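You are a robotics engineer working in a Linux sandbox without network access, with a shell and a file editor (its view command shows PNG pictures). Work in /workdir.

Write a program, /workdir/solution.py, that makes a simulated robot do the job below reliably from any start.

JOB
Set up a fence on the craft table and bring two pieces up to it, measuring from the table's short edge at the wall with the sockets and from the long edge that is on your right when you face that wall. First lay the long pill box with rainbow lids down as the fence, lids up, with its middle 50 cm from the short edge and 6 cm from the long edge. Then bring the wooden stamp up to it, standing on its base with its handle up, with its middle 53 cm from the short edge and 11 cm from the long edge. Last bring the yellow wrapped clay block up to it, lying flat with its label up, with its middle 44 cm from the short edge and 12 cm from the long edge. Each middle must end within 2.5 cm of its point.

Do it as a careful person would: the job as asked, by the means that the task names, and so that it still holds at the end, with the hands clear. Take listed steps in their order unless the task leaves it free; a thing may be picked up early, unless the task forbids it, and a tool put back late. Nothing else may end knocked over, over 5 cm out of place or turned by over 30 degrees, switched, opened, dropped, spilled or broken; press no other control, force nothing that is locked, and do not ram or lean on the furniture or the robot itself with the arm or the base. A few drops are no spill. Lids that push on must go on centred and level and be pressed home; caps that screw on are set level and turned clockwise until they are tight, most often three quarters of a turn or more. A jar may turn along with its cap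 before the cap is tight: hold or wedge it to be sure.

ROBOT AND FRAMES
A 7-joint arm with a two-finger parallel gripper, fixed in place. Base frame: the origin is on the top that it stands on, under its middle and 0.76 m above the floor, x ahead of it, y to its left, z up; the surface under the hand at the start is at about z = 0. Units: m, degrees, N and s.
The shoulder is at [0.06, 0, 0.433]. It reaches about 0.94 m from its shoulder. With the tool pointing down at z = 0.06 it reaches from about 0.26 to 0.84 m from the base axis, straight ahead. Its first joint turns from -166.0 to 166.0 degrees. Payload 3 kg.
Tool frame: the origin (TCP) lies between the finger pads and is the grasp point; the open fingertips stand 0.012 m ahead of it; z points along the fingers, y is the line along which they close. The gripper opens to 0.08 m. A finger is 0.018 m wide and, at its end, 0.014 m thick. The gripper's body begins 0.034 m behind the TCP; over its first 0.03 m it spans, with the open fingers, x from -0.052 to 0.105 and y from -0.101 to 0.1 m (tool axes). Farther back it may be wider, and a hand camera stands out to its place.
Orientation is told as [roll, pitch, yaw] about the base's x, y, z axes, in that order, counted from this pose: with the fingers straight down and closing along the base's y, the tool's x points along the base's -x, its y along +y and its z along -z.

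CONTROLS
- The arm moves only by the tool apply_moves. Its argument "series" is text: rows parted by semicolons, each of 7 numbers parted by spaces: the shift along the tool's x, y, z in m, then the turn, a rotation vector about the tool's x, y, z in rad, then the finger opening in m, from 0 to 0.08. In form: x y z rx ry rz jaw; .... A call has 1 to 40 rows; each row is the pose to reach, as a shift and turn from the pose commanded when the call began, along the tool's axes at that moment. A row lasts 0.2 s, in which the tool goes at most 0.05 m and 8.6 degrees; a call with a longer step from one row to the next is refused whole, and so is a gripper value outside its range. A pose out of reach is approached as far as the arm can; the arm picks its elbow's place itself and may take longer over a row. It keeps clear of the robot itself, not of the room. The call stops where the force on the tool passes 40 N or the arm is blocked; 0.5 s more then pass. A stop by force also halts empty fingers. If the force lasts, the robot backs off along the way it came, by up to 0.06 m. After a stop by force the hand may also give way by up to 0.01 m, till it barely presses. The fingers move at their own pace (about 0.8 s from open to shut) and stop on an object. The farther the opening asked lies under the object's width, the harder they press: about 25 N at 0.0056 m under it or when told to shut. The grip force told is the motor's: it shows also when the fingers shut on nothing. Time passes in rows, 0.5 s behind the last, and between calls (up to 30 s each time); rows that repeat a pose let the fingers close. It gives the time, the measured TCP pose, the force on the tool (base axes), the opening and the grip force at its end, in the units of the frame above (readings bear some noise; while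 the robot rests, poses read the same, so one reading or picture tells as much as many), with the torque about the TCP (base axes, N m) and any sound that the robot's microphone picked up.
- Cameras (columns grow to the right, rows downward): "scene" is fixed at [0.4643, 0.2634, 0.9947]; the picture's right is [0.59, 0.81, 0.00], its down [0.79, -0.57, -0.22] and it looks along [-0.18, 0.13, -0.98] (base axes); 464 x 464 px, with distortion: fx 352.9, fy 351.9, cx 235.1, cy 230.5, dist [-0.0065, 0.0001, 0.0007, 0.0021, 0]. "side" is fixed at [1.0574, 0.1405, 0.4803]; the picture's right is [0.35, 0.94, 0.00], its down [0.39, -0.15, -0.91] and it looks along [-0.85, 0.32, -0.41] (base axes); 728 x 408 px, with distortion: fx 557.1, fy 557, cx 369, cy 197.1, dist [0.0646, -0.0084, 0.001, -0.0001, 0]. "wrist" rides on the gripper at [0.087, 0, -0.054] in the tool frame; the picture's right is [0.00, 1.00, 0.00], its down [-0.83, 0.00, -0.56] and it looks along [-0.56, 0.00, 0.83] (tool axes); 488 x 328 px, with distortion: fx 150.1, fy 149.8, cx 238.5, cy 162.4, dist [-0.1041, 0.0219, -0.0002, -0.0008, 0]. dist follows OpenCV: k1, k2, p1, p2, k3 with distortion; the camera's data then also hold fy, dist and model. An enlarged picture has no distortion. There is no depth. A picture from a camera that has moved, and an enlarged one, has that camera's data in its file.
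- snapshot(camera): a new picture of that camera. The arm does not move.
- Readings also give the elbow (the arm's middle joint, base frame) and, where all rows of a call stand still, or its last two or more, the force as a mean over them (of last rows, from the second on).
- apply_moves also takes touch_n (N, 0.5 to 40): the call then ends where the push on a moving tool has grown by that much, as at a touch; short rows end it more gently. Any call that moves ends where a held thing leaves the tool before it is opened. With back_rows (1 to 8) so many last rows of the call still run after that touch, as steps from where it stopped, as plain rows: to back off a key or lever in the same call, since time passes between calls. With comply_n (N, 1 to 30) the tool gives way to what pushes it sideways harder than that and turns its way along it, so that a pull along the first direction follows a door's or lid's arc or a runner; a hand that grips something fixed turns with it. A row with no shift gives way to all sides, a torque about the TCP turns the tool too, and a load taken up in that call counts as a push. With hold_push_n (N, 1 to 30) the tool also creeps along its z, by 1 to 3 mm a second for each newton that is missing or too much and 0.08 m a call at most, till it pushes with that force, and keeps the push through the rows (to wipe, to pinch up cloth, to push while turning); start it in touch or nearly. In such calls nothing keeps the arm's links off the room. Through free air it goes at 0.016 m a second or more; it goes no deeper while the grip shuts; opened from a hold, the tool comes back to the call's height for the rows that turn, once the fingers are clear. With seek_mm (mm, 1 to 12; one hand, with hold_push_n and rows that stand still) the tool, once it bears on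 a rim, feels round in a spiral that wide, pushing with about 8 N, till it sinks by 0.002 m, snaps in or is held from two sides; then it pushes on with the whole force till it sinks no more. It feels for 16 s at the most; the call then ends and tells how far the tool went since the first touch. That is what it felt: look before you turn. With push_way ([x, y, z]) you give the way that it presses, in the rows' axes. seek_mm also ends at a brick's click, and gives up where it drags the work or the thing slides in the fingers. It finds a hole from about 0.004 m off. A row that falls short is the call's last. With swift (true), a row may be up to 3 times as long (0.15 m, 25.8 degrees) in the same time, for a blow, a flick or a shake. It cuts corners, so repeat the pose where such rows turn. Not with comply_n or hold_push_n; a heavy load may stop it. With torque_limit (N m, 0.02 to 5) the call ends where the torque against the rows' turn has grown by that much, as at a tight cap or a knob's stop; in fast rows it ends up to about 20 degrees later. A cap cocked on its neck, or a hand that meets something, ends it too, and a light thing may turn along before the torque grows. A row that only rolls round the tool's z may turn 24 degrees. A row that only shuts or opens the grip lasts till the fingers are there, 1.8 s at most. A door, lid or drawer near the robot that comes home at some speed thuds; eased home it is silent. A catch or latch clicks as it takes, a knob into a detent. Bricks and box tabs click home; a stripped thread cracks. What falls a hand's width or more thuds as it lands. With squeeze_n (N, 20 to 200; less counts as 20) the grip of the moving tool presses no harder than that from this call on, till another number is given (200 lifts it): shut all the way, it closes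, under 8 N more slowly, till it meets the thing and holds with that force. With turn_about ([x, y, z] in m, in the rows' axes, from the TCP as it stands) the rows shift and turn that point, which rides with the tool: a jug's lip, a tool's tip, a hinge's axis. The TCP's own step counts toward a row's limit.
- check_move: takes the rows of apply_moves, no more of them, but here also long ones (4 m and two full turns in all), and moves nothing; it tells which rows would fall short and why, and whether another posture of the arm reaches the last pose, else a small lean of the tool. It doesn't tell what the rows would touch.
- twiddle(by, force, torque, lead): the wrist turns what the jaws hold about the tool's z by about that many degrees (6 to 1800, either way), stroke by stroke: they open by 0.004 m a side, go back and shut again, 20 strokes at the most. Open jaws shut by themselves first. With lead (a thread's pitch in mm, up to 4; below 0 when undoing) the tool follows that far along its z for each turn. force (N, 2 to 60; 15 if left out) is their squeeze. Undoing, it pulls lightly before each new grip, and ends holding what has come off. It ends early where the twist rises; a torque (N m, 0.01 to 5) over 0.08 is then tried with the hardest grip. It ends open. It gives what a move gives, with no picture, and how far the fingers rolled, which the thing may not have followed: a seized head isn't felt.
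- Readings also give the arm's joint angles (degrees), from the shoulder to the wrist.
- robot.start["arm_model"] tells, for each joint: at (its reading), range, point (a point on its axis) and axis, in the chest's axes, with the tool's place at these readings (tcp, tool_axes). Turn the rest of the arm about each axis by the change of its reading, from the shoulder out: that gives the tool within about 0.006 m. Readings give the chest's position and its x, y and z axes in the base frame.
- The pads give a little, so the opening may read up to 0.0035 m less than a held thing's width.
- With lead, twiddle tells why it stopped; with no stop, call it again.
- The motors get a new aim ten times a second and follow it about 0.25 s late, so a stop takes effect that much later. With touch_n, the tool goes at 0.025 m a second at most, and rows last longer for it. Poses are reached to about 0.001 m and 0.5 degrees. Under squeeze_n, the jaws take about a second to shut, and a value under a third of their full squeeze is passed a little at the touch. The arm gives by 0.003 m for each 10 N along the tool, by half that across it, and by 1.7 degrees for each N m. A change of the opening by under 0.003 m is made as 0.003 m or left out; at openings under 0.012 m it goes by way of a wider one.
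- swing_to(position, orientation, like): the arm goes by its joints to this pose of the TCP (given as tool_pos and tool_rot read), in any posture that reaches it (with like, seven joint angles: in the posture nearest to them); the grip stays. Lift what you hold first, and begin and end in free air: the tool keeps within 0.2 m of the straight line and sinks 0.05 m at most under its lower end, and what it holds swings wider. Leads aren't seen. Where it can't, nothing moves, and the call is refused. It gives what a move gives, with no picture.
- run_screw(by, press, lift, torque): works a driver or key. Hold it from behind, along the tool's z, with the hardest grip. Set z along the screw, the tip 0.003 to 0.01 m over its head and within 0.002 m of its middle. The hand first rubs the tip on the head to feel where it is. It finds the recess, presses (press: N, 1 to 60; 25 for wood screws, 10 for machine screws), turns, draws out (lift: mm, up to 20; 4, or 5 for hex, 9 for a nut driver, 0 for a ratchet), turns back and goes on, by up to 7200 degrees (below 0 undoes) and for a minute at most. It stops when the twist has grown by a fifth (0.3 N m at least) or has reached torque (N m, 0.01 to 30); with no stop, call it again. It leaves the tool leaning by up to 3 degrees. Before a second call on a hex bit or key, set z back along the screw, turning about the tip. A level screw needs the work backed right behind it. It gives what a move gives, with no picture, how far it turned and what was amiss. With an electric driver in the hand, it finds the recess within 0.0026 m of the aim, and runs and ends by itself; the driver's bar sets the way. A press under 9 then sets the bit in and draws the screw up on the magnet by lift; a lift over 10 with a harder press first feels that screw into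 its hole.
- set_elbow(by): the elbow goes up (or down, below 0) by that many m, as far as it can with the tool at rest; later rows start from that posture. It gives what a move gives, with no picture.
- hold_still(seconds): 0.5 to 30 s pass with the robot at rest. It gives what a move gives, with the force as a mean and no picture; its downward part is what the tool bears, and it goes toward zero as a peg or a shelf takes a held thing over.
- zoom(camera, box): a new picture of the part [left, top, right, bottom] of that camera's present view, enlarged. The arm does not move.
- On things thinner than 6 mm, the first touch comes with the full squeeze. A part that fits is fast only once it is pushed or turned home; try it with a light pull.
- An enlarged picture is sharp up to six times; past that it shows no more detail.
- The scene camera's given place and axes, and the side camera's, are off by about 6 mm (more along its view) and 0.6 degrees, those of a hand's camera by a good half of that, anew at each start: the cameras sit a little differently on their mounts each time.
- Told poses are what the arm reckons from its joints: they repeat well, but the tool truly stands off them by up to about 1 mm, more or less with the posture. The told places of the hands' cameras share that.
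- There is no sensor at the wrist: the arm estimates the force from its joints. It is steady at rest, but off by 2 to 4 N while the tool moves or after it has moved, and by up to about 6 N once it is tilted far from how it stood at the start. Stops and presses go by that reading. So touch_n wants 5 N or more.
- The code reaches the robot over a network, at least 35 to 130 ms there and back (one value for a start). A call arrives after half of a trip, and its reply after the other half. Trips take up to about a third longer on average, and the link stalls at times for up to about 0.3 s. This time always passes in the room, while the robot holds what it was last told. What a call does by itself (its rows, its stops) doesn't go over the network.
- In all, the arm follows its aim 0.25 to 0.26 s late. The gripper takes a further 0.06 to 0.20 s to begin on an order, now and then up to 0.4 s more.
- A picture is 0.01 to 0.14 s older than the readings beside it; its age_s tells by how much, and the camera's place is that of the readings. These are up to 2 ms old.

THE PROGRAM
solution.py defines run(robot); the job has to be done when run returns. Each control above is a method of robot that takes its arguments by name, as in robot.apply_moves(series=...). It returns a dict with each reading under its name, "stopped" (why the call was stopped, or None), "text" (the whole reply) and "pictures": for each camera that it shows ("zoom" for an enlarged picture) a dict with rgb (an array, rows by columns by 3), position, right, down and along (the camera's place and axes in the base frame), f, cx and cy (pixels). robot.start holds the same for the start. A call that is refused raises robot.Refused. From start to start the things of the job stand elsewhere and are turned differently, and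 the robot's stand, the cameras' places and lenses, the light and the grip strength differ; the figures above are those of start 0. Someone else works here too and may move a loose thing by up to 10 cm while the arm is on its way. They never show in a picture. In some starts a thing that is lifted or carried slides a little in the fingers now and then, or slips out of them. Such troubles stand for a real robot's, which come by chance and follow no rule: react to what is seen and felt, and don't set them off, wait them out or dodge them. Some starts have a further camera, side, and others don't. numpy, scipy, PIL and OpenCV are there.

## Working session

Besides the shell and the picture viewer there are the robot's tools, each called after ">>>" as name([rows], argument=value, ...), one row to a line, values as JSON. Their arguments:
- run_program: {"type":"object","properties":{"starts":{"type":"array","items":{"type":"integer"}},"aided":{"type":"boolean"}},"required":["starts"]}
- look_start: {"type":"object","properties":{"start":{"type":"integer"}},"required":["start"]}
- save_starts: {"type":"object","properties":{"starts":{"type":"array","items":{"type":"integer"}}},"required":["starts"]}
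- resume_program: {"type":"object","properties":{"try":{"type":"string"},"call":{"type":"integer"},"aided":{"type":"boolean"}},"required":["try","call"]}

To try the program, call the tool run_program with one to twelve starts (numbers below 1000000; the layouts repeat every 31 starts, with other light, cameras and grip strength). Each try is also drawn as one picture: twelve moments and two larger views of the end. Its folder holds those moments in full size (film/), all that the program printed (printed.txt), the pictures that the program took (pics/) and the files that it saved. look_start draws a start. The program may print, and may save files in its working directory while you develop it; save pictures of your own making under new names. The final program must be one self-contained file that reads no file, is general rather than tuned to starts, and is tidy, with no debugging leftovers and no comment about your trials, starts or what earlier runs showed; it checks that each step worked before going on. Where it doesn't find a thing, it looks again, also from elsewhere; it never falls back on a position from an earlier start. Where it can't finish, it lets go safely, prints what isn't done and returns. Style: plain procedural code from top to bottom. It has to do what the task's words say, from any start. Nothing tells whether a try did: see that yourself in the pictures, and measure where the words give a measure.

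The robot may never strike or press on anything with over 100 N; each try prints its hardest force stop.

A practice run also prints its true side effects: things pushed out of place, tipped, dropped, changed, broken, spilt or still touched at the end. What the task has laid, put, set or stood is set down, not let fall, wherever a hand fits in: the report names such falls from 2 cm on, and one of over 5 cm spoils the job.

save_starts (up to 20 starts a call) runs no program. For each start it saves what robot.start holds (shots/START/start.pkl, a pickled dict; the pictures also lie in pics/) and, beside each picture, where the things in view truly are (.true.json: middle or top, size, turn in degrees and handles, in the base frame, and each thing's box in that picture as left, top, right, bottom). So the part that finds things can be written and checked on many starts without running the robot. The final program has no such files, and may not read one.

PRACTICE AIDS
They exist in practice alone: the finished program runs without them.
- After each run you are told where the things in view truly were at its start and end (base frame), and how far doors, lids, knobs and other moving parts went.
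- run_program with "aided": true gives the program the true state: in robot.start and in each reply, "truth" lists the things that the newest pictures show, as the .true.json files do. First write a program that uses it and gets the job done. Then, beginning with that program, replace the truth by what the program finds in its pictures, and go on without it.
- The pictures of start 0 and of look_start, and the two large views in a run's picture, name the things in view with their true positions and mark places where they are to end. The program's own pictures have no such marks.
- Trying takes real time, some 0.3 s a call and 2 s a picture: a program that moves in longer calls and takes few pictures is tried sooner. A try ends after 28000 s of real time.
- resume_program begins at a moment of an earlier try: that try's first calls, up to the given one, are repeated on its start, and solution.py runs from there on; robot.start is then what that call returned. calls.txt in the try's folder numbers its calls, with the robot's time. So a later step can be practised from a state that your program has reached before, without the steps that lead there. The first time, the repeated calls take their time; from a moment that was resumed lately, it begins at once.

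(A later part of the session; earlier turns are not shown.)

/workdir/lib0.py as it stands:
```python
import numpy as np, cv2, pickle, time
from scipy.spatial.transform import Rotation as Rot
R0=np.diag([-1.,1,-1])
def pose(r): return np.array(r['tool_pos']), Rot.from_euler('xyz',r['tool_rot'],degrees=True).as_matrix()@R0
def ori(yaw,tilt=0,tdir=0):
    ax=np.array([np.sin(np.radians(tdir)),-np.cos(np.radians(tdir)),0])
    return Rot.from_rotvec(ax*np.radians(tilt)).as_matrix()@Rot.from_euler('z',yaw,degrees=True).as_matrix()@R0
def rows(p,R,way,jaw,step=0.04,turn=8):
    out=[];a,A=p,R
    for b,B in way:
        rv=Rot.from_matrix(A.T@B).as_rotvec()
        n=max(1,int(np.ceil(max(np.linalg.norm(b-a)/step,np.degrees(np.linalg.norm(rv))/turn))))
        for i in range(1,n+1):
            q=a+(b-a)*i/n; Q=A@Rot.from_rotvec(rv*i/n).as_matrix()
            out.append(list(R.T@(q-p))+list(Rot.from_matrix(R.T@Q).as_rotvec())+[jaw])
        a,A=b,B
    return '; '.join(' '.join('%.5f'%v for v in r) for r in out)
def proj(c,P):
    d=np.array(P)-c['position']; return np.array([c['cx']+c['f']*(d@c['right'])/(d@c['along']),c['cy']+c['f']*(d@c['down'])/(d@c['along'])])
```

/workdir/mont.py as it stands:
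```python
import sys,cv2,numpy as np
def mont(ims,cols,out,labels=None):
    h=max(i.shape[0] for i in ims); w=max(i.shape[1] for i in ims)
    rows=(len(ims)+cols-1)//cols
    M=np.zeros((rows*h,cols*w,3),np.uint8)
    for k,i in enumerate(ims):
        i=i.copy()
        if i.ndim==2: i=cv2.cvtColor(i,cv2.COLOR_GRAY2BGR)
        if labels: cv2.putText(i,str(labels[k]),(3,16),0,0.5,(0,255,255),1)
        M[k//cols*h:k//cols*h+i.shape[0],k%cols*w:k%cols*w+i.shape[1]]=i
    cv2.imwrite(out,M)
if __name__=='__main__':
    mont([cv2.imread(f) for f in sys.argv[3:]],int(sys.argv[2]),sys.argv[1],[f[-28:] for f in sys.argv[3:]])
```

View /workdir/viz/a.png

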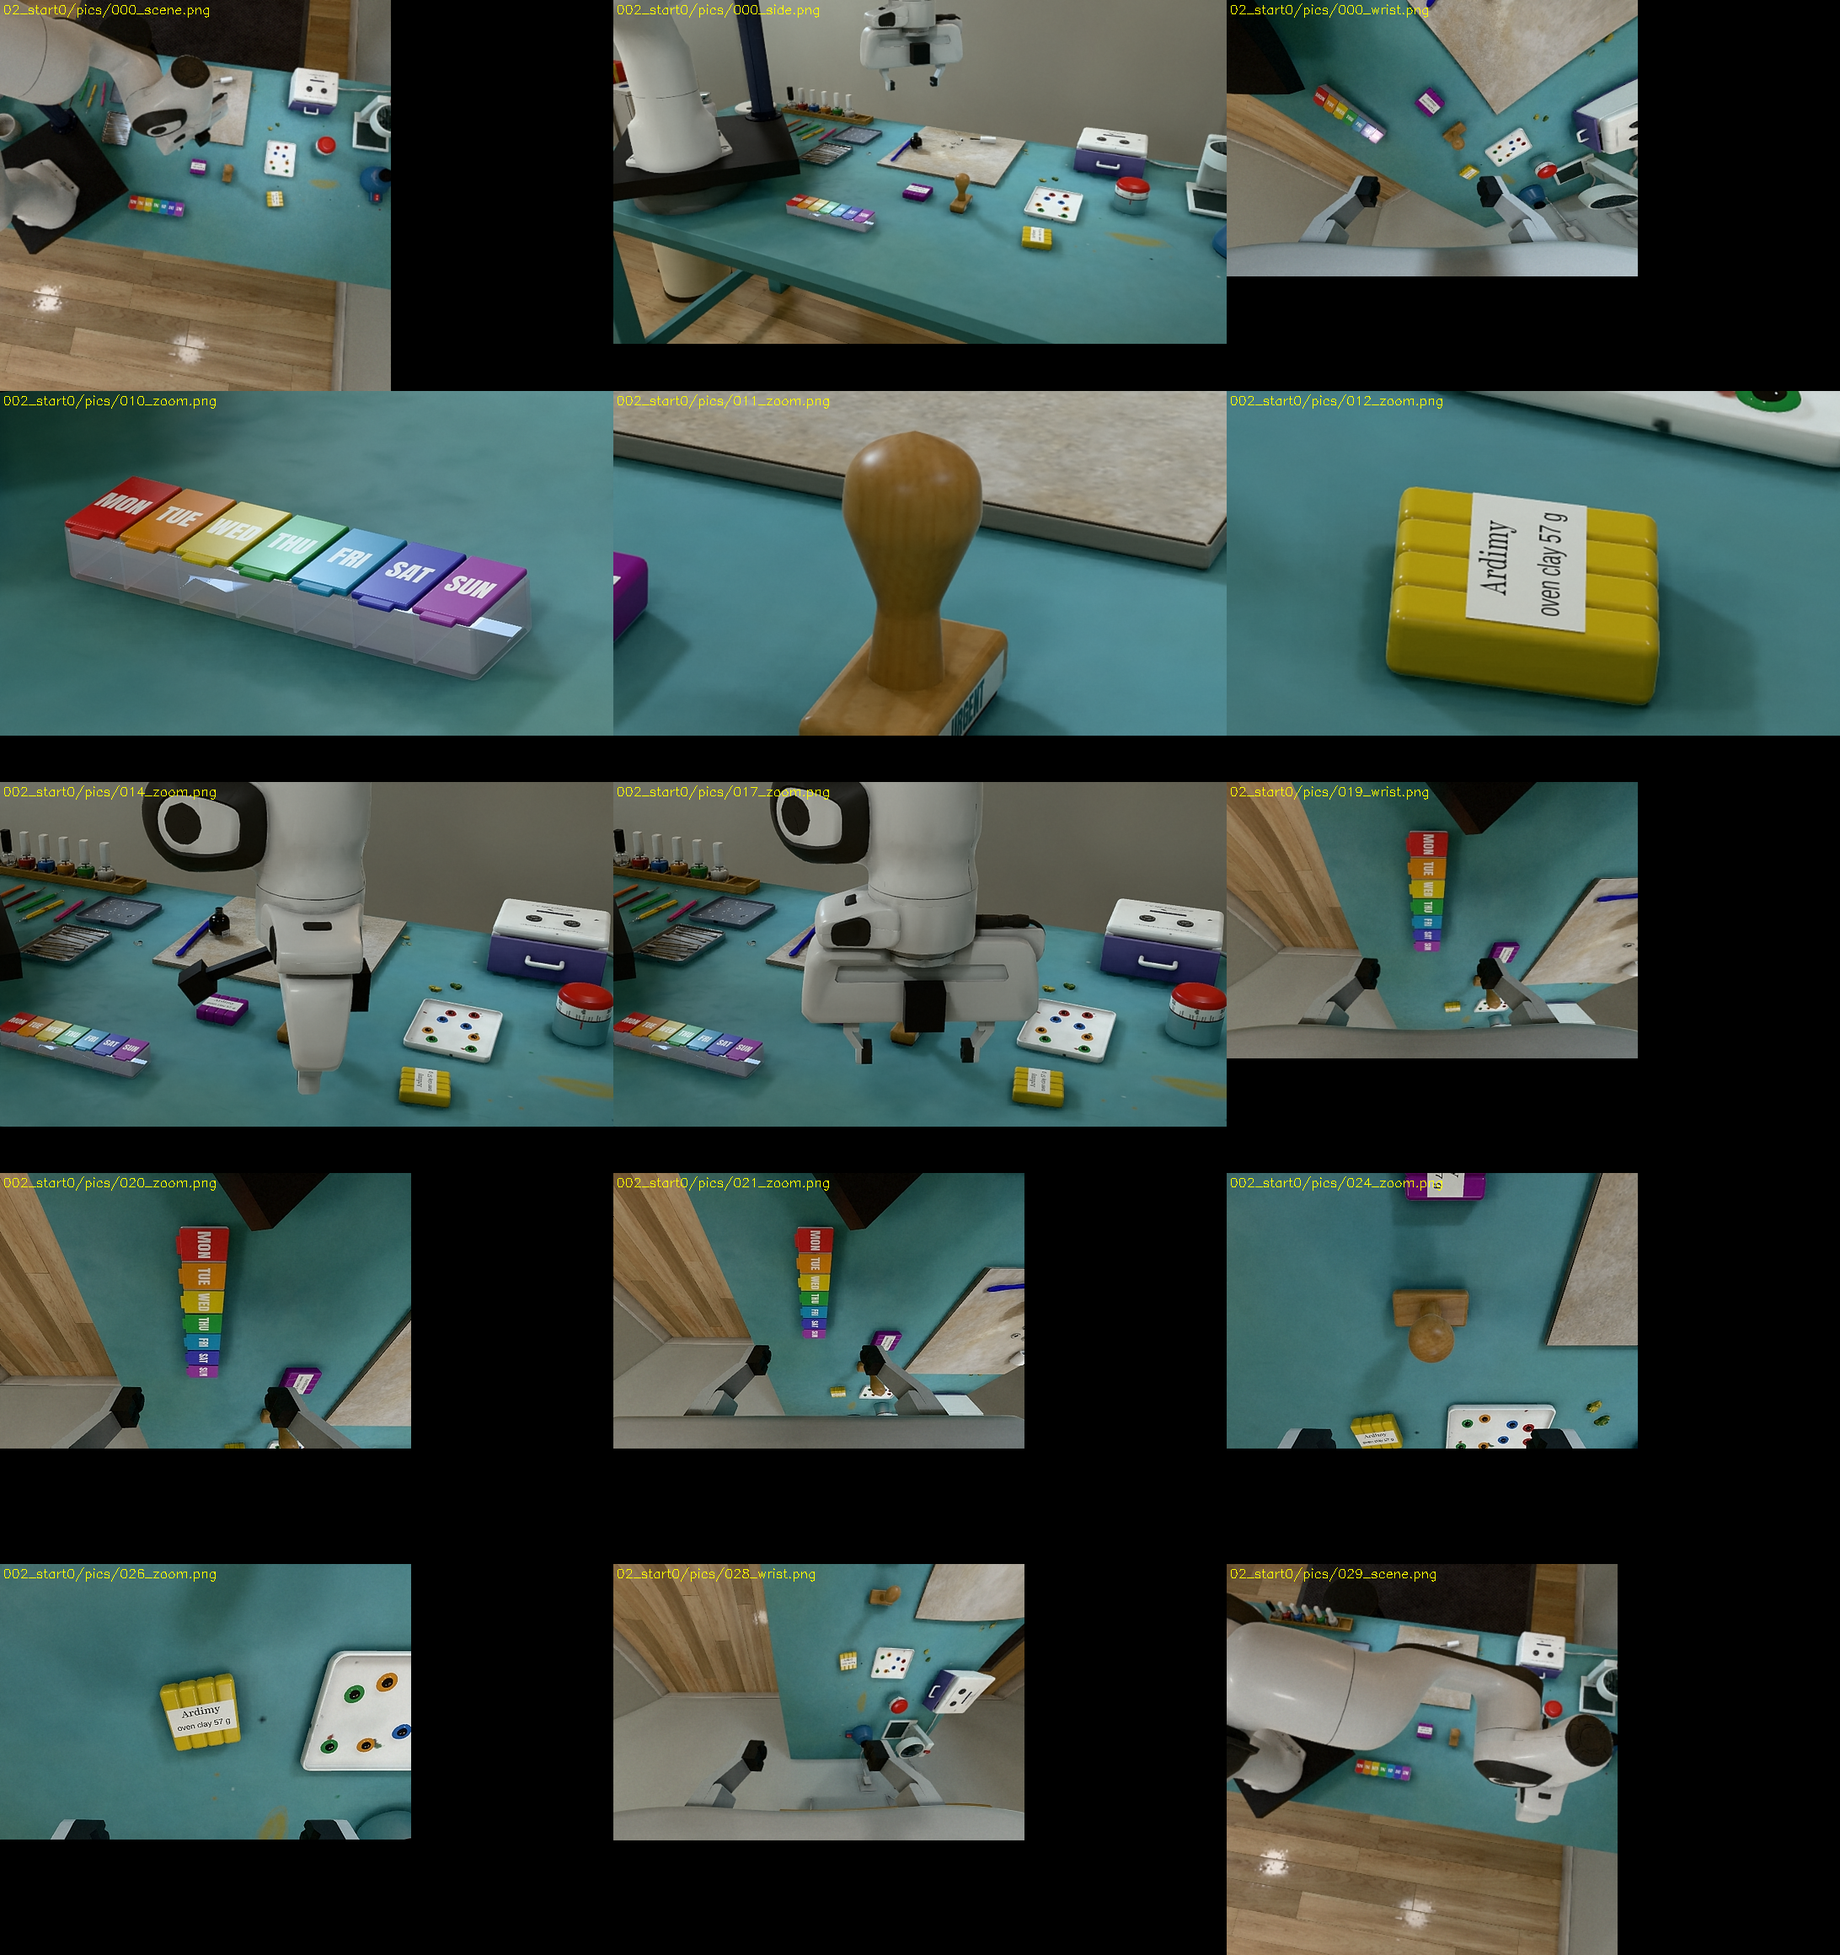

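```bash
cd /workdir; grep -o "^{'stopped': None, 'text': '[^']*'\|^{'stopped': None, 'text': \"[^\"]*\"" runs/002_start0/printed.txt; grep "^{'position" runs/002_start0/printed.txt | cut -c 150-; python3 -c "
import pickle
for s in (0,1,6):
  print(pickle.load(open(f'shots/{s}/start.pkl','rb'))['arm_model'])"; grep -A9 "^clock" runs/002_start0/printed.txt | grep "tool_\|joint angles"
```

```text
{'stopped': None, 'text': 'would fall short: row 3 (row 3: the arm is stretched; short by 0.087 m and 0.0 degrees; no clear posture reaches the last pose from here)'
{'stopped': None, 'text': 'would fall short: row 2, 3 (row 2: the arm is stretched; short by 0.042 m and 0.0 degrees; no clear posture reaches the last pose from here)'
{'stopped': None, 'text': 'would fall short: row 2, 3 (row 2: the arm is stretched; short by 0.083 m and 0.0 degrees; no clear posture reaches the last pose from here)'
{'stopped': None, 'text': 'would fall short: row 2, 3 (row 2: the arm is stretched; short by 0.017 m and 1.0 degrees; no clear posture reaches the last pose from here)'
{'stopped': None, 'text': "would fall short: row 2, 3 (row 2: the arm would meet the robot's body; short by 0.065 m and 0.0 degrees; no clear posture reaches the last pose from here)"
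{'stopped': None, 'text': "would fall short: row 2, 3 (row 2: the arm would meet the robot's body; short by 0.025 m and 0.0 degrees; no clear posture reaches the last pose from here; it does with the tool turned by [-21.0, 21.0, 0.0] degrees about the base axes)"
{'stopped': None, 'text': 'would fall short: row 3 (row 3: joint 4 at its end (1 is at the shoulder); short by 0.149 m and 0.0 degrees; no clear posture reaches the last pose from here; it does with the tool turned by [-11.0, 11.0, 0.0] degrees about the base axes)'
{'stopped': None, 'text': 'would fall short: row 2, 3 (row 2: joint 7 at its end (1 is at the shoulder); short by 0.0 m and 20.0 degrees; another posture of the arm reaches the last pose)'
{'stopped': None, 'text': 'would fall short: row 2, 3 (row 2: joint 7 at its end (1 is at the shoulder); short by 0.0 m and 21.0 degrees; another posture of the arm reaches the last pose)'
0.8521,  0.3207, -0.4136]), 'f': 2918.5, 'cx': 931.6, 'cy': -71.9, 'age_s': 0.045, 'rgb': (409, 728, 3)}
0.8521,  0.3207, -0.4136]), 'f': 5062.4, 'cx': -53.4, 'cy': -26.3, 'age_s': 0.088, 'rgb': (409, 728, 3)}
0.8521,  0.3207, -0.4136]), 'f': 5053.1, 'cx': -853.3, 'cy': -529.8, 'age_s': 0.075, 'rgb': (409, 728, 3)}
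0.3975,  0.3886, -0.8312]), 'f': 181.2, 'cx': 241.1, 'cy': 195.9, 'age_s': 0.019, 'rgb': (327, 488, 3)}
0.3976,  0.3884, -0.8313]), 'f': 133.5, 'cx': 238.8, 'cy': 161.6, 'age_s': 0.029, 'rgb': (327, 488, 3)}
{'at': [74.5, 4.63, -0.05, 144.09, 0.0, 31.28, 74.47], 'range': [[-164.0, 164.0], [-99.0, 99.0], [-164.0, 164.0], [6.0, 174.0], [-164.0, 164.0], [-33.0, 179.0], [-209.0, 119.0]], 'point': [[0.06, 0.0, 0.0], [0.06, 0.0, 0.0], [0.0668, 0.0246, 0.315], [0.0889, 0.1038, 0.3083], [0.1612, 0.3638, 0.023], [0.1612, 0.3638, 0.023], [0.1848, 0.4486, -0.084]], 'axis': [[0.0, 0.0, 1.0], [-0.9636, 0.2672, 0.0], [0.0216, 0.0778, 0.9967], [-0.9634, 0.268, -0.0001], [0.1392, 0.5002, -0.8547], [-0.9634, 0.268, -0.0001], [0.0001, 0.0, -1.0]], 'slides': [False, False, False, False, False, False, False], 'tcp': [0.1848, 0.4486, -0.184], 'tool_axes': [[-1.0, 0.0003, -0.0001], [0.0003, 1.0, 0.0], [0.0001, 0.0, -1.0]]}
{'at': [-2.8, 11.33, -0.22, 137.6, 0.09, 31.09, -3.08], 'range': [[-164.0, 164.0], [-99.0, 99.0], [-164.0, 164.0], [6.0, 174.0], [-164.0, 164.0], [-33.0, 179.0], [-209.0, 119.0]], 'point': [[0.06, 0.0, 0.0], [0.06, 0.0, 0.0], [0.122, -0.003, 0.3099], [0.2028, -0.0073, 0.2937], [0.4713, -0.0217, 0.0073], [0.4713, -0.0217, 0.0073], [0.5591, -0.0264, -0.0997]], 'axis': [[0.0, 0.0, 1.0], [0.0488, 0.9988, 0.0], [0.1963, -0.0096, 0.9805], [0.0527, 0.9986, -0.0008], [0.5154, -0.0278, -0.8565], [0.054, 0.9985, 0.0001], [-0.0003, 0.0001, -1.0]], 'slides': [False, False, False, False, False, False, False], 'tcp': [0.5591, -0.0264, -0.1997], 'tool_axes': [[-1.0, 0.0003, 0.0003], [0.0003, 1.0, 0.0001], [-0.0003, 0.0001, -1.0]]}
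{'at': [-15.98, -2.48, 0.03, 151.52, 0.01, 30.94, -15.92], 'range': [[-164.0, 164.0], [-99.0, 99.0], [-164.0, 164.0], [6.0, 174.0], [-164.0, 164.0], [-33.0, 179.0], [-209.0, 119.0]], 'point': [[0.06, 0.0, 0.0], [0.06, 0.0, 0.0], [0.0469, 0.0038, 0.3157], [0.1261, -0.0189, 0.3193], [0.3841, -0.0926, 0.0325], [0.3841, -0.0926, 0.0325], [0.4687, -0.1168, -0.0745]], 'axis': [[0.0, 0.0, 1.0], [0.2753, 0.9614, 0.0], [-0.0416, 0.0119, 0.9991], [0.2748, 0.9615, 0.0], [0.4947, -0.1414, -0.8575], [0.275, 0.9614, 0.0001], [0.0004, 0.0, -1.0]], 'slides': [False, False, False, False, False, False, False], 'tcp': [0.4688, -0.1168, -0.1745], 'tool_axes': [[-1.0, 0.0008, -0.0004], [0.0008, 1.0, 0.0], [0.0004, 0.0, -1.0]]}
tool_pos: [0.4995, 0.4198, 0.1197]
tool_rot: [0.1, 0.1, 70.2]
joint angles: [38.1, 39.6, 5.3, 112.0, -6.8, 28.9, -22.0]
tool_pos: [0.5, 0.42, 0.1202]
tool_rot: [0.4, 0.0, -20.1]
joint angles: [56.4, 40.2, -12.1, 111.9, 16.6, 29.2, 52.7]
tool_pos: [0.2287, 0.2576, 0.1312]
tool_rot: [-0.4, 0.4, 45.0]
joint angles: [58.1, 12.2, -1.5, 169.0, -1.5, -0.8, 13.2]
tool_pos: [0.2794, 0.5201, 0.1508]
tool_rot: [0.0, 0.0, 44.8]
joint angles: [67.9, 30.3, -0.7, 123.1, 0.8, 26.5, 21.8]
tool_pos: [0.445, 0.5955, 0.1204]
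tool_rot: [0.1, 0.1, 44.8]
joint angles: [57.5, 53.1, -0.5, 84.7, 0.7, 42.2, 11.8]
tool_pos: [0.4999, 0.4989, 0.3501]
tool_rot: [0.1, -0.2, 45.3]
joint angles: [51.1, 24.4, -2.9, 97.0, 1.5, 58.4, 2.4]
```

```bash
cd /workdir; cat lib0.py > solution.py; cat >> solution.py <<'E'
def run(robot):
    st=robot.start
    r=st
    def go(p,R,jaw=0.08,step=0.04,**k):
        nonlocal r
        a,A=pose(r)
        r=robot.apply_moves(series=rows(a,A,[(np.array(p,float),R)],jaw,step),**k)
        print(r['stopped'],r['clock'],r['tool_pos'],r['tool_rot'],r['force'],r['width'],r['grasp_force'],[l for l in r['text'].split('\n') if 'sound' in l or 'heard' in l])
    def grip(j,**k):
        nonlocal r
        r=robot.apply_moves(series='0 0 0 0 0 0 %f'%j,**k); print('grip',r['clock'],r['width'],r['grasp_force'],r['force'],r['tool_pos'])
    sd=st['pictures']['side']
    S={}
    def z(name,P,w,cam='side'):
        u=proj(sd,P); q=robot.zoom(camera='side',box=[int(u[0]-w),int(u[1]-w*.56),int(u[0]+w),int(u[1]+w*.56)])
        S[name]=(q['pictures']['zoom'],q['tool_pos'],q['tool_rot'])
    z('stamp',[0.279,0.52,0.039],65)
    P=np.array([0.42,0.38,0.36])
    d=sd['position']-P; b=np.degrees(np.arctan2(d[1],d[0]))
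    go(P,ori(b+90)); z('hand1',P+[0,0,.06],130)
    go(P,ori(b)); z('hand2',P+[0,0,.06],130); z('hand3',P+[0,0,.02],65)
    go([0.229,0.257,0.1],ori(45))
    go([0.229,0.257,0.015],ori(45),0.07,touch_n=8)
    grip(0); z('g1',[0.229,0.257,0.03],80)
    robot.snapshot(camera='wrist')
    go([0.24,0.268,0.035],ori(45),0); z('g2',[0.24,0.268,0.04],80)
    go([0.615,0.516,0.035],ori(45),0)
    go([0.615,0.516,0.010],ori(45),0,touch_n=6)
    grip(0.06)
    go([0.615,0.516,0.15],ori(45),0.06)
    go([0.279,0.52,0.15],ori(45))
    go([0.279,0.52,0.059],ori(45),touch_n=8)
    grip(0); z('g3',[0.279,0.52,0.05],80)
    robot.snapshot(camera='wrist')
    go([0.279,0.52,0.08],ori(45),0)
    go([0.40,0.45,0.08],ori(135),0)
    go([0.559,0.53,0.08],ori(135),0)
    go([0.559,0.53,0.05],ori(135),0,touch_n=6)
    grip(0.06)
    go([0.559,0.53,0.15],ori(135),0.06)
    go([0.445,0.595,0.15],ori(236))
    go([0.445,0.595,0.015],ori(236),touch_n=8)
    grip(0); z('g4',[0.445,0.595,0.03],80)
    robot.snapshot(camera='wrist')
    grip(0.08)
    go([0.445,0.595,0.15],ori(236))
    go([0.5,0.3,0.3],ori(100))
    go([0.3,-0.4,0.35],ori(-40))
    robot.snapshot(camera='scene')
    pickle.dump(S,open('S.pkl','wb'))
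E
```

```text
(no output)
```

>>> run_program(starts=[0])

```text
start 0: the program crashed; ended at 0 s after 1 calls; force stops 0; side effects: none; picture: runs/003_start0/film.png
truly, at the start (base frame, m): pill box middle [0.229, 0.257, 0.011], turned 45.0 degrees; craft table top [0.149, 0.488, 0.0], turned 45.0 degrees; rubber stamp middle [0.279, 0.52, 0.039], turned 135.0 degrees; wrapped clay block middle [0.445, 0.595, 0.008], turned 146.0 degrees; wrapped clay block middle [0.199, 0.453, 0.008], turned 45.0 degrees; sunday lid middle [0.285, 0.312, 0.024], turned to -0.0 degrees (shut 0.0, open 125.0); saturday lid middle [0.267, 0.293, 0.024], turned to -0.0 degrees (shut 0.0, open 125.0); friday lid middle [0.248, 0.275, 0.024], turned to -0.0 degrees (shut 0.0, open 125.0); thursday lid middle [0.23, 0.257, 0.024], turned to -0.0 degrees (shut 0.0, open 125.0); wednesday lid middle [0.211, 0.238, 0.024], turned to -0.0 degrees (shut 0.0, open 125.0); tuesday lid middle [0.193, 0.22, 0.024], turned to -0.0 degrees (shut 0.0, open 125.0); nail polish bottle middle [-0.038, 0.534, 0.031], turned 21.0 degrees; clay modelling tool middle [-0.035, 0.493, 0.012], turned -38.0 degrees; monday lid middle [0.175, 0.202, 0.024], turned to -0.0 degrees (shut 0.0, open 125.0); ceramic work tile middle [0.014, 0.626, 0.004], turned 45.0 degrees; glass eye middle [0.335, 0.67, 0.006], turned 125.0 degrees
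truly, at the end (base frame, m): pill box middle [0.229, 0.257, 0.011], turned 45.0 degrees; craft table top [0.149, 0.488, 0.0], turned 45.0 degrees; rubber stamp middle [0.279, 0.52, 0.039], turned 135.0 degrees; wrapped clay block middle [0.445, 0.595, 0.008], turned 146.0 degrees; wrapped clay block middle [0.199, 0.453, 0.008], turned 45.0 degrees; sunday lid middle [0.285, 0.312, 0.024], turned to -0.0 degrees (shut 0.0, open 125.0); saturday lid middle [0.267, 0.293, 0.024], turned to -0.0 degrees (shut 0.0, open 125.0); friday lid middle [0.248, 0.275, 0.024], turned to -0.0 degrees (shut 0.0, open 125.0); thursday lid middle [0.23, 0.257, 0.024], turned to -0.0 degrees (shut 0.0, open 125.0); wednesday lid middle [0.211, 0.238, 0.024], turned to -0.0 degrees (shut 0.0, open 125.0); tuesday lid middle [0.193, 0.22, 0.024], turned to -0.0 degrees (shut 0.0, open 125.0); nail polish bottle middle [-0.038, 0.534, 0.031], turned 21.0 degrees; clay modelling tool middle [-0.035, 0.493, 0.012], turned -38.0 degrees; monday lid middle [0.175, 0.202, 0.024], turned to -0.0 degrees (shut 0.0, open 125.0); ceramic work tile middle [0.014, 0.626, 0.004], turned 45.0 degrees; glass eye middle [0.335, 0.67, 0.006], turned 125.0 degrees
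truly, parts that move: sunday lid turns from 0 (shut) to 125 (open) degrees: -0 at the start, -0 to -0 on the way, -0 at the end; saturday lid turns from 0 (shut) to 125 (open) degrees: -0 at the start, -0 to -0 on the way, -0 at the end; friday lid turns from 0 (shut) to 125 (open) degrees: -0 at the start, -0 to -0 on the way, -0 at the end; thursday lid turns from 0 (shut) to 125 (open) degrees: -0 at the start, -0 to -0 on the way, -0 at the end; wednesday lid turns from 0 (shut) to 125 (open) degrees: -0 at the start, -0 to -0 on the way, -0 at the end; tuesday lid turns from 0 (shut) to 125 (open) degrees: -0 at the start, -0 to -0 on the way, -0 at the end; monday lid turns from 0 (shut) to 125 (open) degrees: -0 at the start, -0 to -0 on the way, -0 at the end
Traceback (most recent call last):
  File "solution.py", line 36, in run
    z('stamp',[0.279,0.52,0.039],65)
    ~^^^^^^^^^^^^^^^^^^^^^^^^^^^^^^^
  File "solution.py", line 35, in z
    S[name]=(q['pictures']['zoom'],q['tool_pos'],q['tool_rot'])
                                   ~^^^^^^^^^^^^
KeyError: 'tool_pos'
```

```bash
cd /workdir; sed -i "s/q\['tool_pos'\],q\['tool_rot'\]/r['tool_pos'],r['tool_rot']/" solution.py
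```

```text
(no output)
```

>>> run_program(starts=[0], aided=true)

```text
start 0: the program crashed; ended at 3 s after 3 calls; force stops 0; side effects: none; picture: runs/004_start0/film.png
truly, at the start (base frame, m): pill box middle [0.229, 0.257, 0.011], turned 45.0 degrees; craft table top [0.149, 0.488, 0.0], turned 45.0 degrees; rubber stamp middle [0.279, 0.52, 0.039], turned 135.0 degrees; wrapped clay block middle [0.445, 0.595, 0.008], turned 146.0 degrees; wrapped clay block middle [0.199, 0.453, 0.008], turned 45.0 degrees; sunday lid middle [0.285, 0.312, 0.024], turned to -0.0 degrees (shut 0.0, open 125.0); saturday lid middle [0.267, 0.293, 0.024], turned to -0.0 degrees (shut 0.0, open 125.0); friday lid middle [0.248, 0.275, 0.024], turned to -0.0 degrees (shut 0.0, open 125.0); thursday lid middle [0.23, 0.257, 0.024], turned to -0.0 degrees (shut 0.0, open 125.0); wednesday lid middle [0.211, 0.238, 0.024], turned to -0.0 degrees (shut 0.0, open 125.0); tuesday lid middle [0.193, 0.22, 0.024], turned to -0.0 degrees (shut 0.0, open 125.0); nail polish bottle middle [-0.038, 0.534, 0.031], turned 21.0 degrees; clay modelling tool middle [-0.035, 0.493, 0.012], turned -38.0 degrees; monday lid middle [0.175, 0.202, 0.024], turned to -0.0 degrees (shut 0.0, open 125.0); ceramic work tile middle [0.014, 0.626, 0.004], turned 45.0 degrees; glass eye middle [0.335, 0.67, 0.006], turned 125.0 degrees
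truly, at the end (base frame, m): pill box middle [0.229, 0.257, 0.011], turned 45.0 degrees; craft table top [0.149, 0.488, 0.0], turned 45.0 degrees; rubber stamp middle [0.279, 0.52, 0.039], turned 135.0 degrees; wrapped clay block middle [0.445, 0.595, 0.008], turned 146.0 degrees; sunday lid middle [0.285, 0.312, 0.024], turned to -0.0 degrees (shut 0.0, open 125.0); saturday lid middle [0.267, 0.293, 0.024], turned to -0.0 degrees (shut 0.0, open 125.0); friday lid middle [0.248, 0.275, 0.024], turned to -0.0 degrees (shut 0.0, open 125.0); thursday lid middle [0.23, 0.257, 0.024], turned to -0.0 degrees (shut 0.0, open 125.0); wednesday lid middle [0.211, 0.238, 0.024], turned to -0.0 degrees (shut 0.0, open 125.0); wrapped clay block middle [0.199, 0.453, 0.008], turned 45.0 degrees; tuesday lid middle [0.193, 0.22, 0.024], turned to -0.0 degrees (shut 0.0, open 125.0)
truly, parts that move: sunday lid turns from 0 (shut) to 125 (open) degrees: -0 at the start, -0 to -0 on the way, -0 at the end; saturday lid turns from 0 (shut) to 125 (open) degrees: -0 at the start, -0 to -0 on the way, -0 at the end; friday lid turns from 0 (shut) to 125 (open) degrees: -0 at the start, -0 to -0 on the way, -0 at the end; thursday lid turns from 0 (shut) to 125 (open) degrees: -0 at the start, -0 to -0 on the way, -0 at the end; wednesday lid turns from 0 (shut) to 125 (open) degrees: -0 at the start, -0 to -0 on the way, -0 at the end; tuesday lid turns from 0 (shut) to 125 (open) degrees: -0 at the start, -0 to -0 on the way, -0 at the end; monday lid turns from 0 (shut) to 125 (open) degrees: -0 at the start, -0 to -0 on the way, -0 at the end
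None 2.6 [0.42, 0.3793, 0.36] [0.3, 0.0, 69.4] [-0.8, 0.7, 1.1] 0.0799 0.0 []
Traceback (most recent call last):
  File "solution.py", line 39, in run
    go(P,ori(b+90)); z('hand1',P+[0,0,.06],130)
                     ~^^^^^^^^^^^^^^^^^^^^^^^^^
  File "solution.py", line 34, in z
    u=proj(sd,P); q=robot.zoom(camera='side',box=[int(u[0]-w),int(u[1]-w*.56),int(u[0]+w),int(u[1]+w*.56)])
                    ~~~~~~~~~~^^^^^^^^^^^^^^^^^^^^^^^^^^^^^^^^^^^^^^^^^^^^^^^^^^^^^^^^^^^^^^^^^^^^^^^^^^^^^
Refused: -71 is not a number from 0 to 408
```

```bash
cd /workdir; python3 - <<'E'
s=open('solution.py').read()
s=s.replace("box=[int(u[0]-w),int(u[1]-w*.56),int(u[0]+w),int(u[1]+w*.56)]","box=np.clip([u[0]-w,u[1]-w*.56,u[0]+w,u[1]+w*.56],0,[728,408,728,408]).astype(int).tolist()")
s=s.replace("P=np.array([0.42,0.38,0.36])","P=np.array([0.42,0.38,0.2])")
s=s.replace("go(P,ori(b+90)); z('hand1'","el=np.degrees(np.arctan2(d[2]-.05,np.hypot(d[0],d[1])))\n    go(P,ori(b+90,el,b)); z('hand1'").replace("go(P,ori(b)); z('hand2'","go(P,ori(b,el,b)); z('hand2'")
s=s.replace("    go([0.229,0.257,0.1],ori(45))","    go([0.42,0.38,0.12],ori(45));go([0.229,0.257,0.1],ori(45))")
open('solution.py','w').write(s)
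E
```

```text
(no output)
```

>>> run_program(starts=[0], aided=true)

```text
start 0: the program ran to its end; ended at 65 s after 39 calls; force stops 1, the hardest at 40 N; side effects: none; picture: runs/005_start0/film.png
truly, at the start (base frame, m): pill box middle [0.229, 0.257, 0.011], turned 45.0 degrees; craft table top [0.149, 0.488, 0.0], turned 45.0 degrees; rubber stamp middle [0.279, 0.52, 0.039], turned 135.0 degrees; wrapped clay block middle [0.445, 0.595, 0.008], turned 146.0 degrees; wrapped clay block middle [0.199, 0.453, 0.008], turned 45.0 degrees; sunday lid middle [0.285, 0.312, 0.024], turned to -0.0 degrees (shut 0.0, open 125.0); saturday lid middle [0.267, 0.293, 0.024], turned to -0.0 degrees (shut 0.0, open 125.0); friday lid middle [0.248, 0.275, 0.024], turned to -0.0 degrees (shut 0.0, open 125.0); thursday lid middle [0.23, 0.257, 0.024], turned to -0.0 degrees (shut 0.0, open 125.0); wednesday lid middle [0.211, 0.238, 0.024], turned to -0.0 degrees (shut 0.0, open 125.0); tuesday lid middle [0.193, 0.22, 0.024], turned to -0.0 degrees (shut 0.0, open 125.0); nail polish bottle middle [-0.038, 0.534, 0.031], turned 21.0 degrees; clay modelling tool middle [-0.035, 0.493, 0.012], turned -38.0 degrees; monday lid middle [0.175, 0.202, 0.024], turned to -0.0 degrees (shut 0.0, open 125.0); ceramic work tile middle [0.014, 0.626, 0.004], turned 45.0 degrees; glass eye middle [0.335, 0.67, 0.006], turned 125.0 degrees
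truly, at the end (base frame, m): pill box middle [0.587, 0.496, 0.011], turned 46.0 degrees; craft table top [0.149, 0.488, 0.0], turned 45.0 degrees; rubber stamp middle [0.559, 0.531, 0.039], turned -141.0 degrees; wrapped clay block middle [0.445, 0.595, 0.008], turned 146.0 degrees
truly, parts that move: sunday lid turns from 0 (shut) to 125 (open) degrees: -0 at the start, -0 to -0 on the way, -0 at the end; saturday lid turns from 0 (shut) to 125 (open) degrees: -0 at the start, -0 to -0 on the way, -0 at the end; friday lid turns from 0 (shut) to 125 (open) degrees: -0 at the start, -0 to -0 on the way, -0 at the end; thursday lid turns from 0 (shut) to 125 (open) degrees: -0 at the start, -0 to -0 on the way, -0 at the end; wednesday lid turns from 0 (shut) to 125 (open) degrees: -0 at the start, -0 to -0 on the way, -0 at the end; tuesday lid turns from 0 (shut) to 125 (open) degrees: -0 at the start, -0 to -0 on the way, -0 at the end; monday lid turns from 0 (shut) to 125 (open) degrees: -0 at the start, -0 to -0 on the way, -0 at the end
0 []
None 5.7 [0.4196, 0.3801, 0.1995] [0.4, -18.6, -21.5] [0.8, -0.6, 1.5] 0.0799 0.1 []
None 8.3 [0.42, 0.3796, 0.1211] [-0.2, 0.2, 45.6] [-0.1, -0.1, 1.3] 0.0799 0.0 []
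None 10.1 [0.2281, 0.2573, 0.0993] [-0.1, -0.4, 44.7] [1.5, 0.8, -0.6] 0.0799 0.1 []
None 13.2 [0.2288, 0.2571, 0.0418] [-0.2, 0.3, 44.7] [-0.1, 0.7, 2.6] 0.0698 0.0 []
grip 15.0 0.0 17.0 [0.3, 0.7, 2.4] [0.2288, 0.2571, 0.0417]
stopped in row 1: the force on the tool passed its limit at 40 N (the readings are from after the stop); the commanded pose is now the measured one 16.2 [0.2357, 0.2646, 0.0379] [0.2, 0.1, 45.2] [-0.3, 0.2, 2.7] 0.0 0.1 []
None 19.6 [0.6152, 0.5154, 0.0377] [-0.1, -0.1, 45.2] [-0.8, -1.4, 4.7] 0.0 0.3 []
stopped in row 1: the force on the tool changed by as much as was asked; the commanded pose now lies on the row's line, as far along as the tool got 20.6 [0.6154, 0.515, 0.0377] [-0.1, -0.1, 45.2] [1.2, 1.0, 3.7] 0.0 0.0 []
grip 22.0 0.0598 0.0 [-1.0, -0.5, 1.2] [0.6148, 0.5163, 0.0378]
None 23.2 [0.6145, 0.5153, 0.1492] [-0.1, -0.1, 44.7] [0.6, 0.4, 0.6] 0.0598 0.2 []
None 25.6 [0.2796, 0.519, 0.1518] [0.1, 0.0, 45.0] [0.0, -0.7, 0.6] 0.0799 0.0 []
None 30.0 [0.2791, 0.5208, 0.0585] [0.3, 0.1, 45.1] [-1.3, 0.3, 2.3] 0.0799 0.0 []
grip 31.4 0.0299 25.0 [-1.0, 0.2, 2.1] [0.279, 0.5207, 0.0585]
None 32.4 [0.2785, 0.5196, 0.0796] [-0.3, 0.0, 45.1] [0.5, 0.2, -0.7] 0.0299 24.9 []
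None 35.5 [0.3997, 0.4502, 0.0804] [-0.1, -0.2, 134.7] [-0.8, -0.4, 0.1] 0.0299 24.8 []
None 37.1 [0.5591, 0.5306, 0.0801] [-0.1, 0.0, 135.1] [-0.2, 0.0, 0.2] 0.0299 24.9 []
stopped in row 1: the force on the tool changed by as much as was asked; the commanded pose now lies on the row's line, as far along as the tool got 39.0 [0.5591, 0.5306, 0.0585] [-0.1, 0.1, 135.2] [-0.7, 0.1, 1.2] 0.0299 25.5 []
grip 40.2 0.0601 0.1 [-0.4, -0.1, 0.6] [0.5591, 0.5306, 0.0584]
None 41.4 [0.5587, 0.5292, 0.1497] [-0.1, 0.1, 135.2] [-0.3, 0.9, 1.1] 0.0601 0.0 []
None 44.6 [0.4459, 0.5963, 0.1509] [0.0, -0.1, -124.4] [-0.1, 0.9, 0.3] 0.0799 0.0 []
None 50.7 [0.4448, 0.5946, 0.0149] [0.0, -0.2, -124.1] [0.2, 1.1, 2.5] 0.0799 0.0 []
grip 52.4 0.0515 24.8 [-1.0, 1.1, 1.8] [0.4448, 0.5944, 0.0147]
grip 53.9 0.0796 0.0 [-0.8, 1.2, 1.8] [0.4448, 0.5944, 0.0146]
None 55.3 [0.4442, 0.5946, 0.1497] [0.1, 0.1, -123.6] [-0.7, 0.6, 0.7] 0.0796 0.0 []
None 59.6 [0.5007, 0.2999, 0.2997] [0.2, -0.4, 99.9] [0.0, -0.3, 1.8] 0.0796 0.1 []
None 64.8 [0.2995, -0.3985, 0.3527] [-0.3, -0.1, -40.1] [-1.0, -0.6, 1.1] 0.0796 0.0 []
```

```bash
cd /workdir; ls runs/005_start0/pics runs/005_start0 | tr '\n' ' '; cat > m1.py <<'E'
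from lib0 import *
import json
from mont import mont
S=pickle.load(open('runs/005_start0/S.pkl','rb'))
def ortho(c,O,ex,ey,x0,x1,y0,y1,res,grid=0.01):
    X,Y=np.meshgrid(np.arange(x0,x1,res),np.arange(y1,y0,-res))
    P=O+X[...,None]*ex+Y[...,None]*ey
    d=P-c['position']; z=d@c['along']
    im=cv2.remap(np.ascontiguousarray(c['rgb'][...,::-1]),(c['cx']+c['f']*(d@c['right'])/z).astype('f4'),(c['cy']+c['f']*(d@c['down'])/z).astype('f4'),1)
    im=np.clip(im*1.3,0,255).astype('u1');o=im.copy()
    for x in np.arange(np.ceil(x0/grid),x1/grid): cv2.line(o,(int((x*grid-x0)/res),0),(int((x*grid-x0)/res),9999),(0,0,255) if x%5==0 else (0,255,255),1)
    for y in np.arange(np.ceil(y0/grid),y1/grid): cv2.line(o,(0,int((y1-y*grid)/res)),(9999,int((y1-y*grid)/res)),(0,0,255) if y%5==0 else (0,255,255),1)
    return cv2.addWeighted(im,.7,o,.3,0)
ims=[]
c,p,r=S['hand1']; p,R=pose({'tool_pos':p,'tool_rot':r}); ims.append(ortho(c,p,R[:,0],-R[:,2],-.08,.13,-.03,.15,.0004))
c,p,r=S['hand2']; p,R=pose({'tool_pos':p,'tool_rot':r}); ims.append(ortho(c,p,R[:,1],-R[:,2],-.12,.12,-.03,.15,.0004))
c,p,r=S['stamp']; ims.append(ortho(c,np.array([.279,.52,0]),np.array([.44,.9,0]),np.array([0,0,1.]),-.05,.05,-.02,.1,.0003))
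c=json.load(open(sorted(__import__('glob').glob('runs/005_start0/pics/*scene.json'))[-1]));c={k:np.array(v) for k,v in c.items()};c['rgb']=cv2.imread(sorted(__import__('glob').glob('runs/005_start0/pics/*scene.png'))[-1])[...,::-1]
ims.append(ortho(c,np.array([0,0,.1]),np.array([1,0,0]),np.array([0,1,0]),-.3,.35,-.25,.35,.0014,0.05))
mont(ims,2,'viz/a.png')
E
python3 m1.py
```

```text
runs/005_start0: S.pkl calls.txt film film.png pics printed.txt solution.py  runs/005_start0/pics: 000_scene.json 000_scene.png 000_side.json 000_side.png 000_wrist.json 000_wrist.png 001_zoom.json 001_zoom.png 003_zoom.json 003_zoom.png 006_zoom.json 006_zoom.png 007_zoom.json 007_zoom.png 013_zoom.json 013_zoom.png 014_wrist.json 014_wrist.png 016_zoom.json 016_zoom.png 027_zoom.json 027_zoom.png 028_wrist.json 028_wrist.png 041_zoom.json 041_zoom.png 042_wrist.json 042_wrist.png 049_scene.json 049_scene.png 
```

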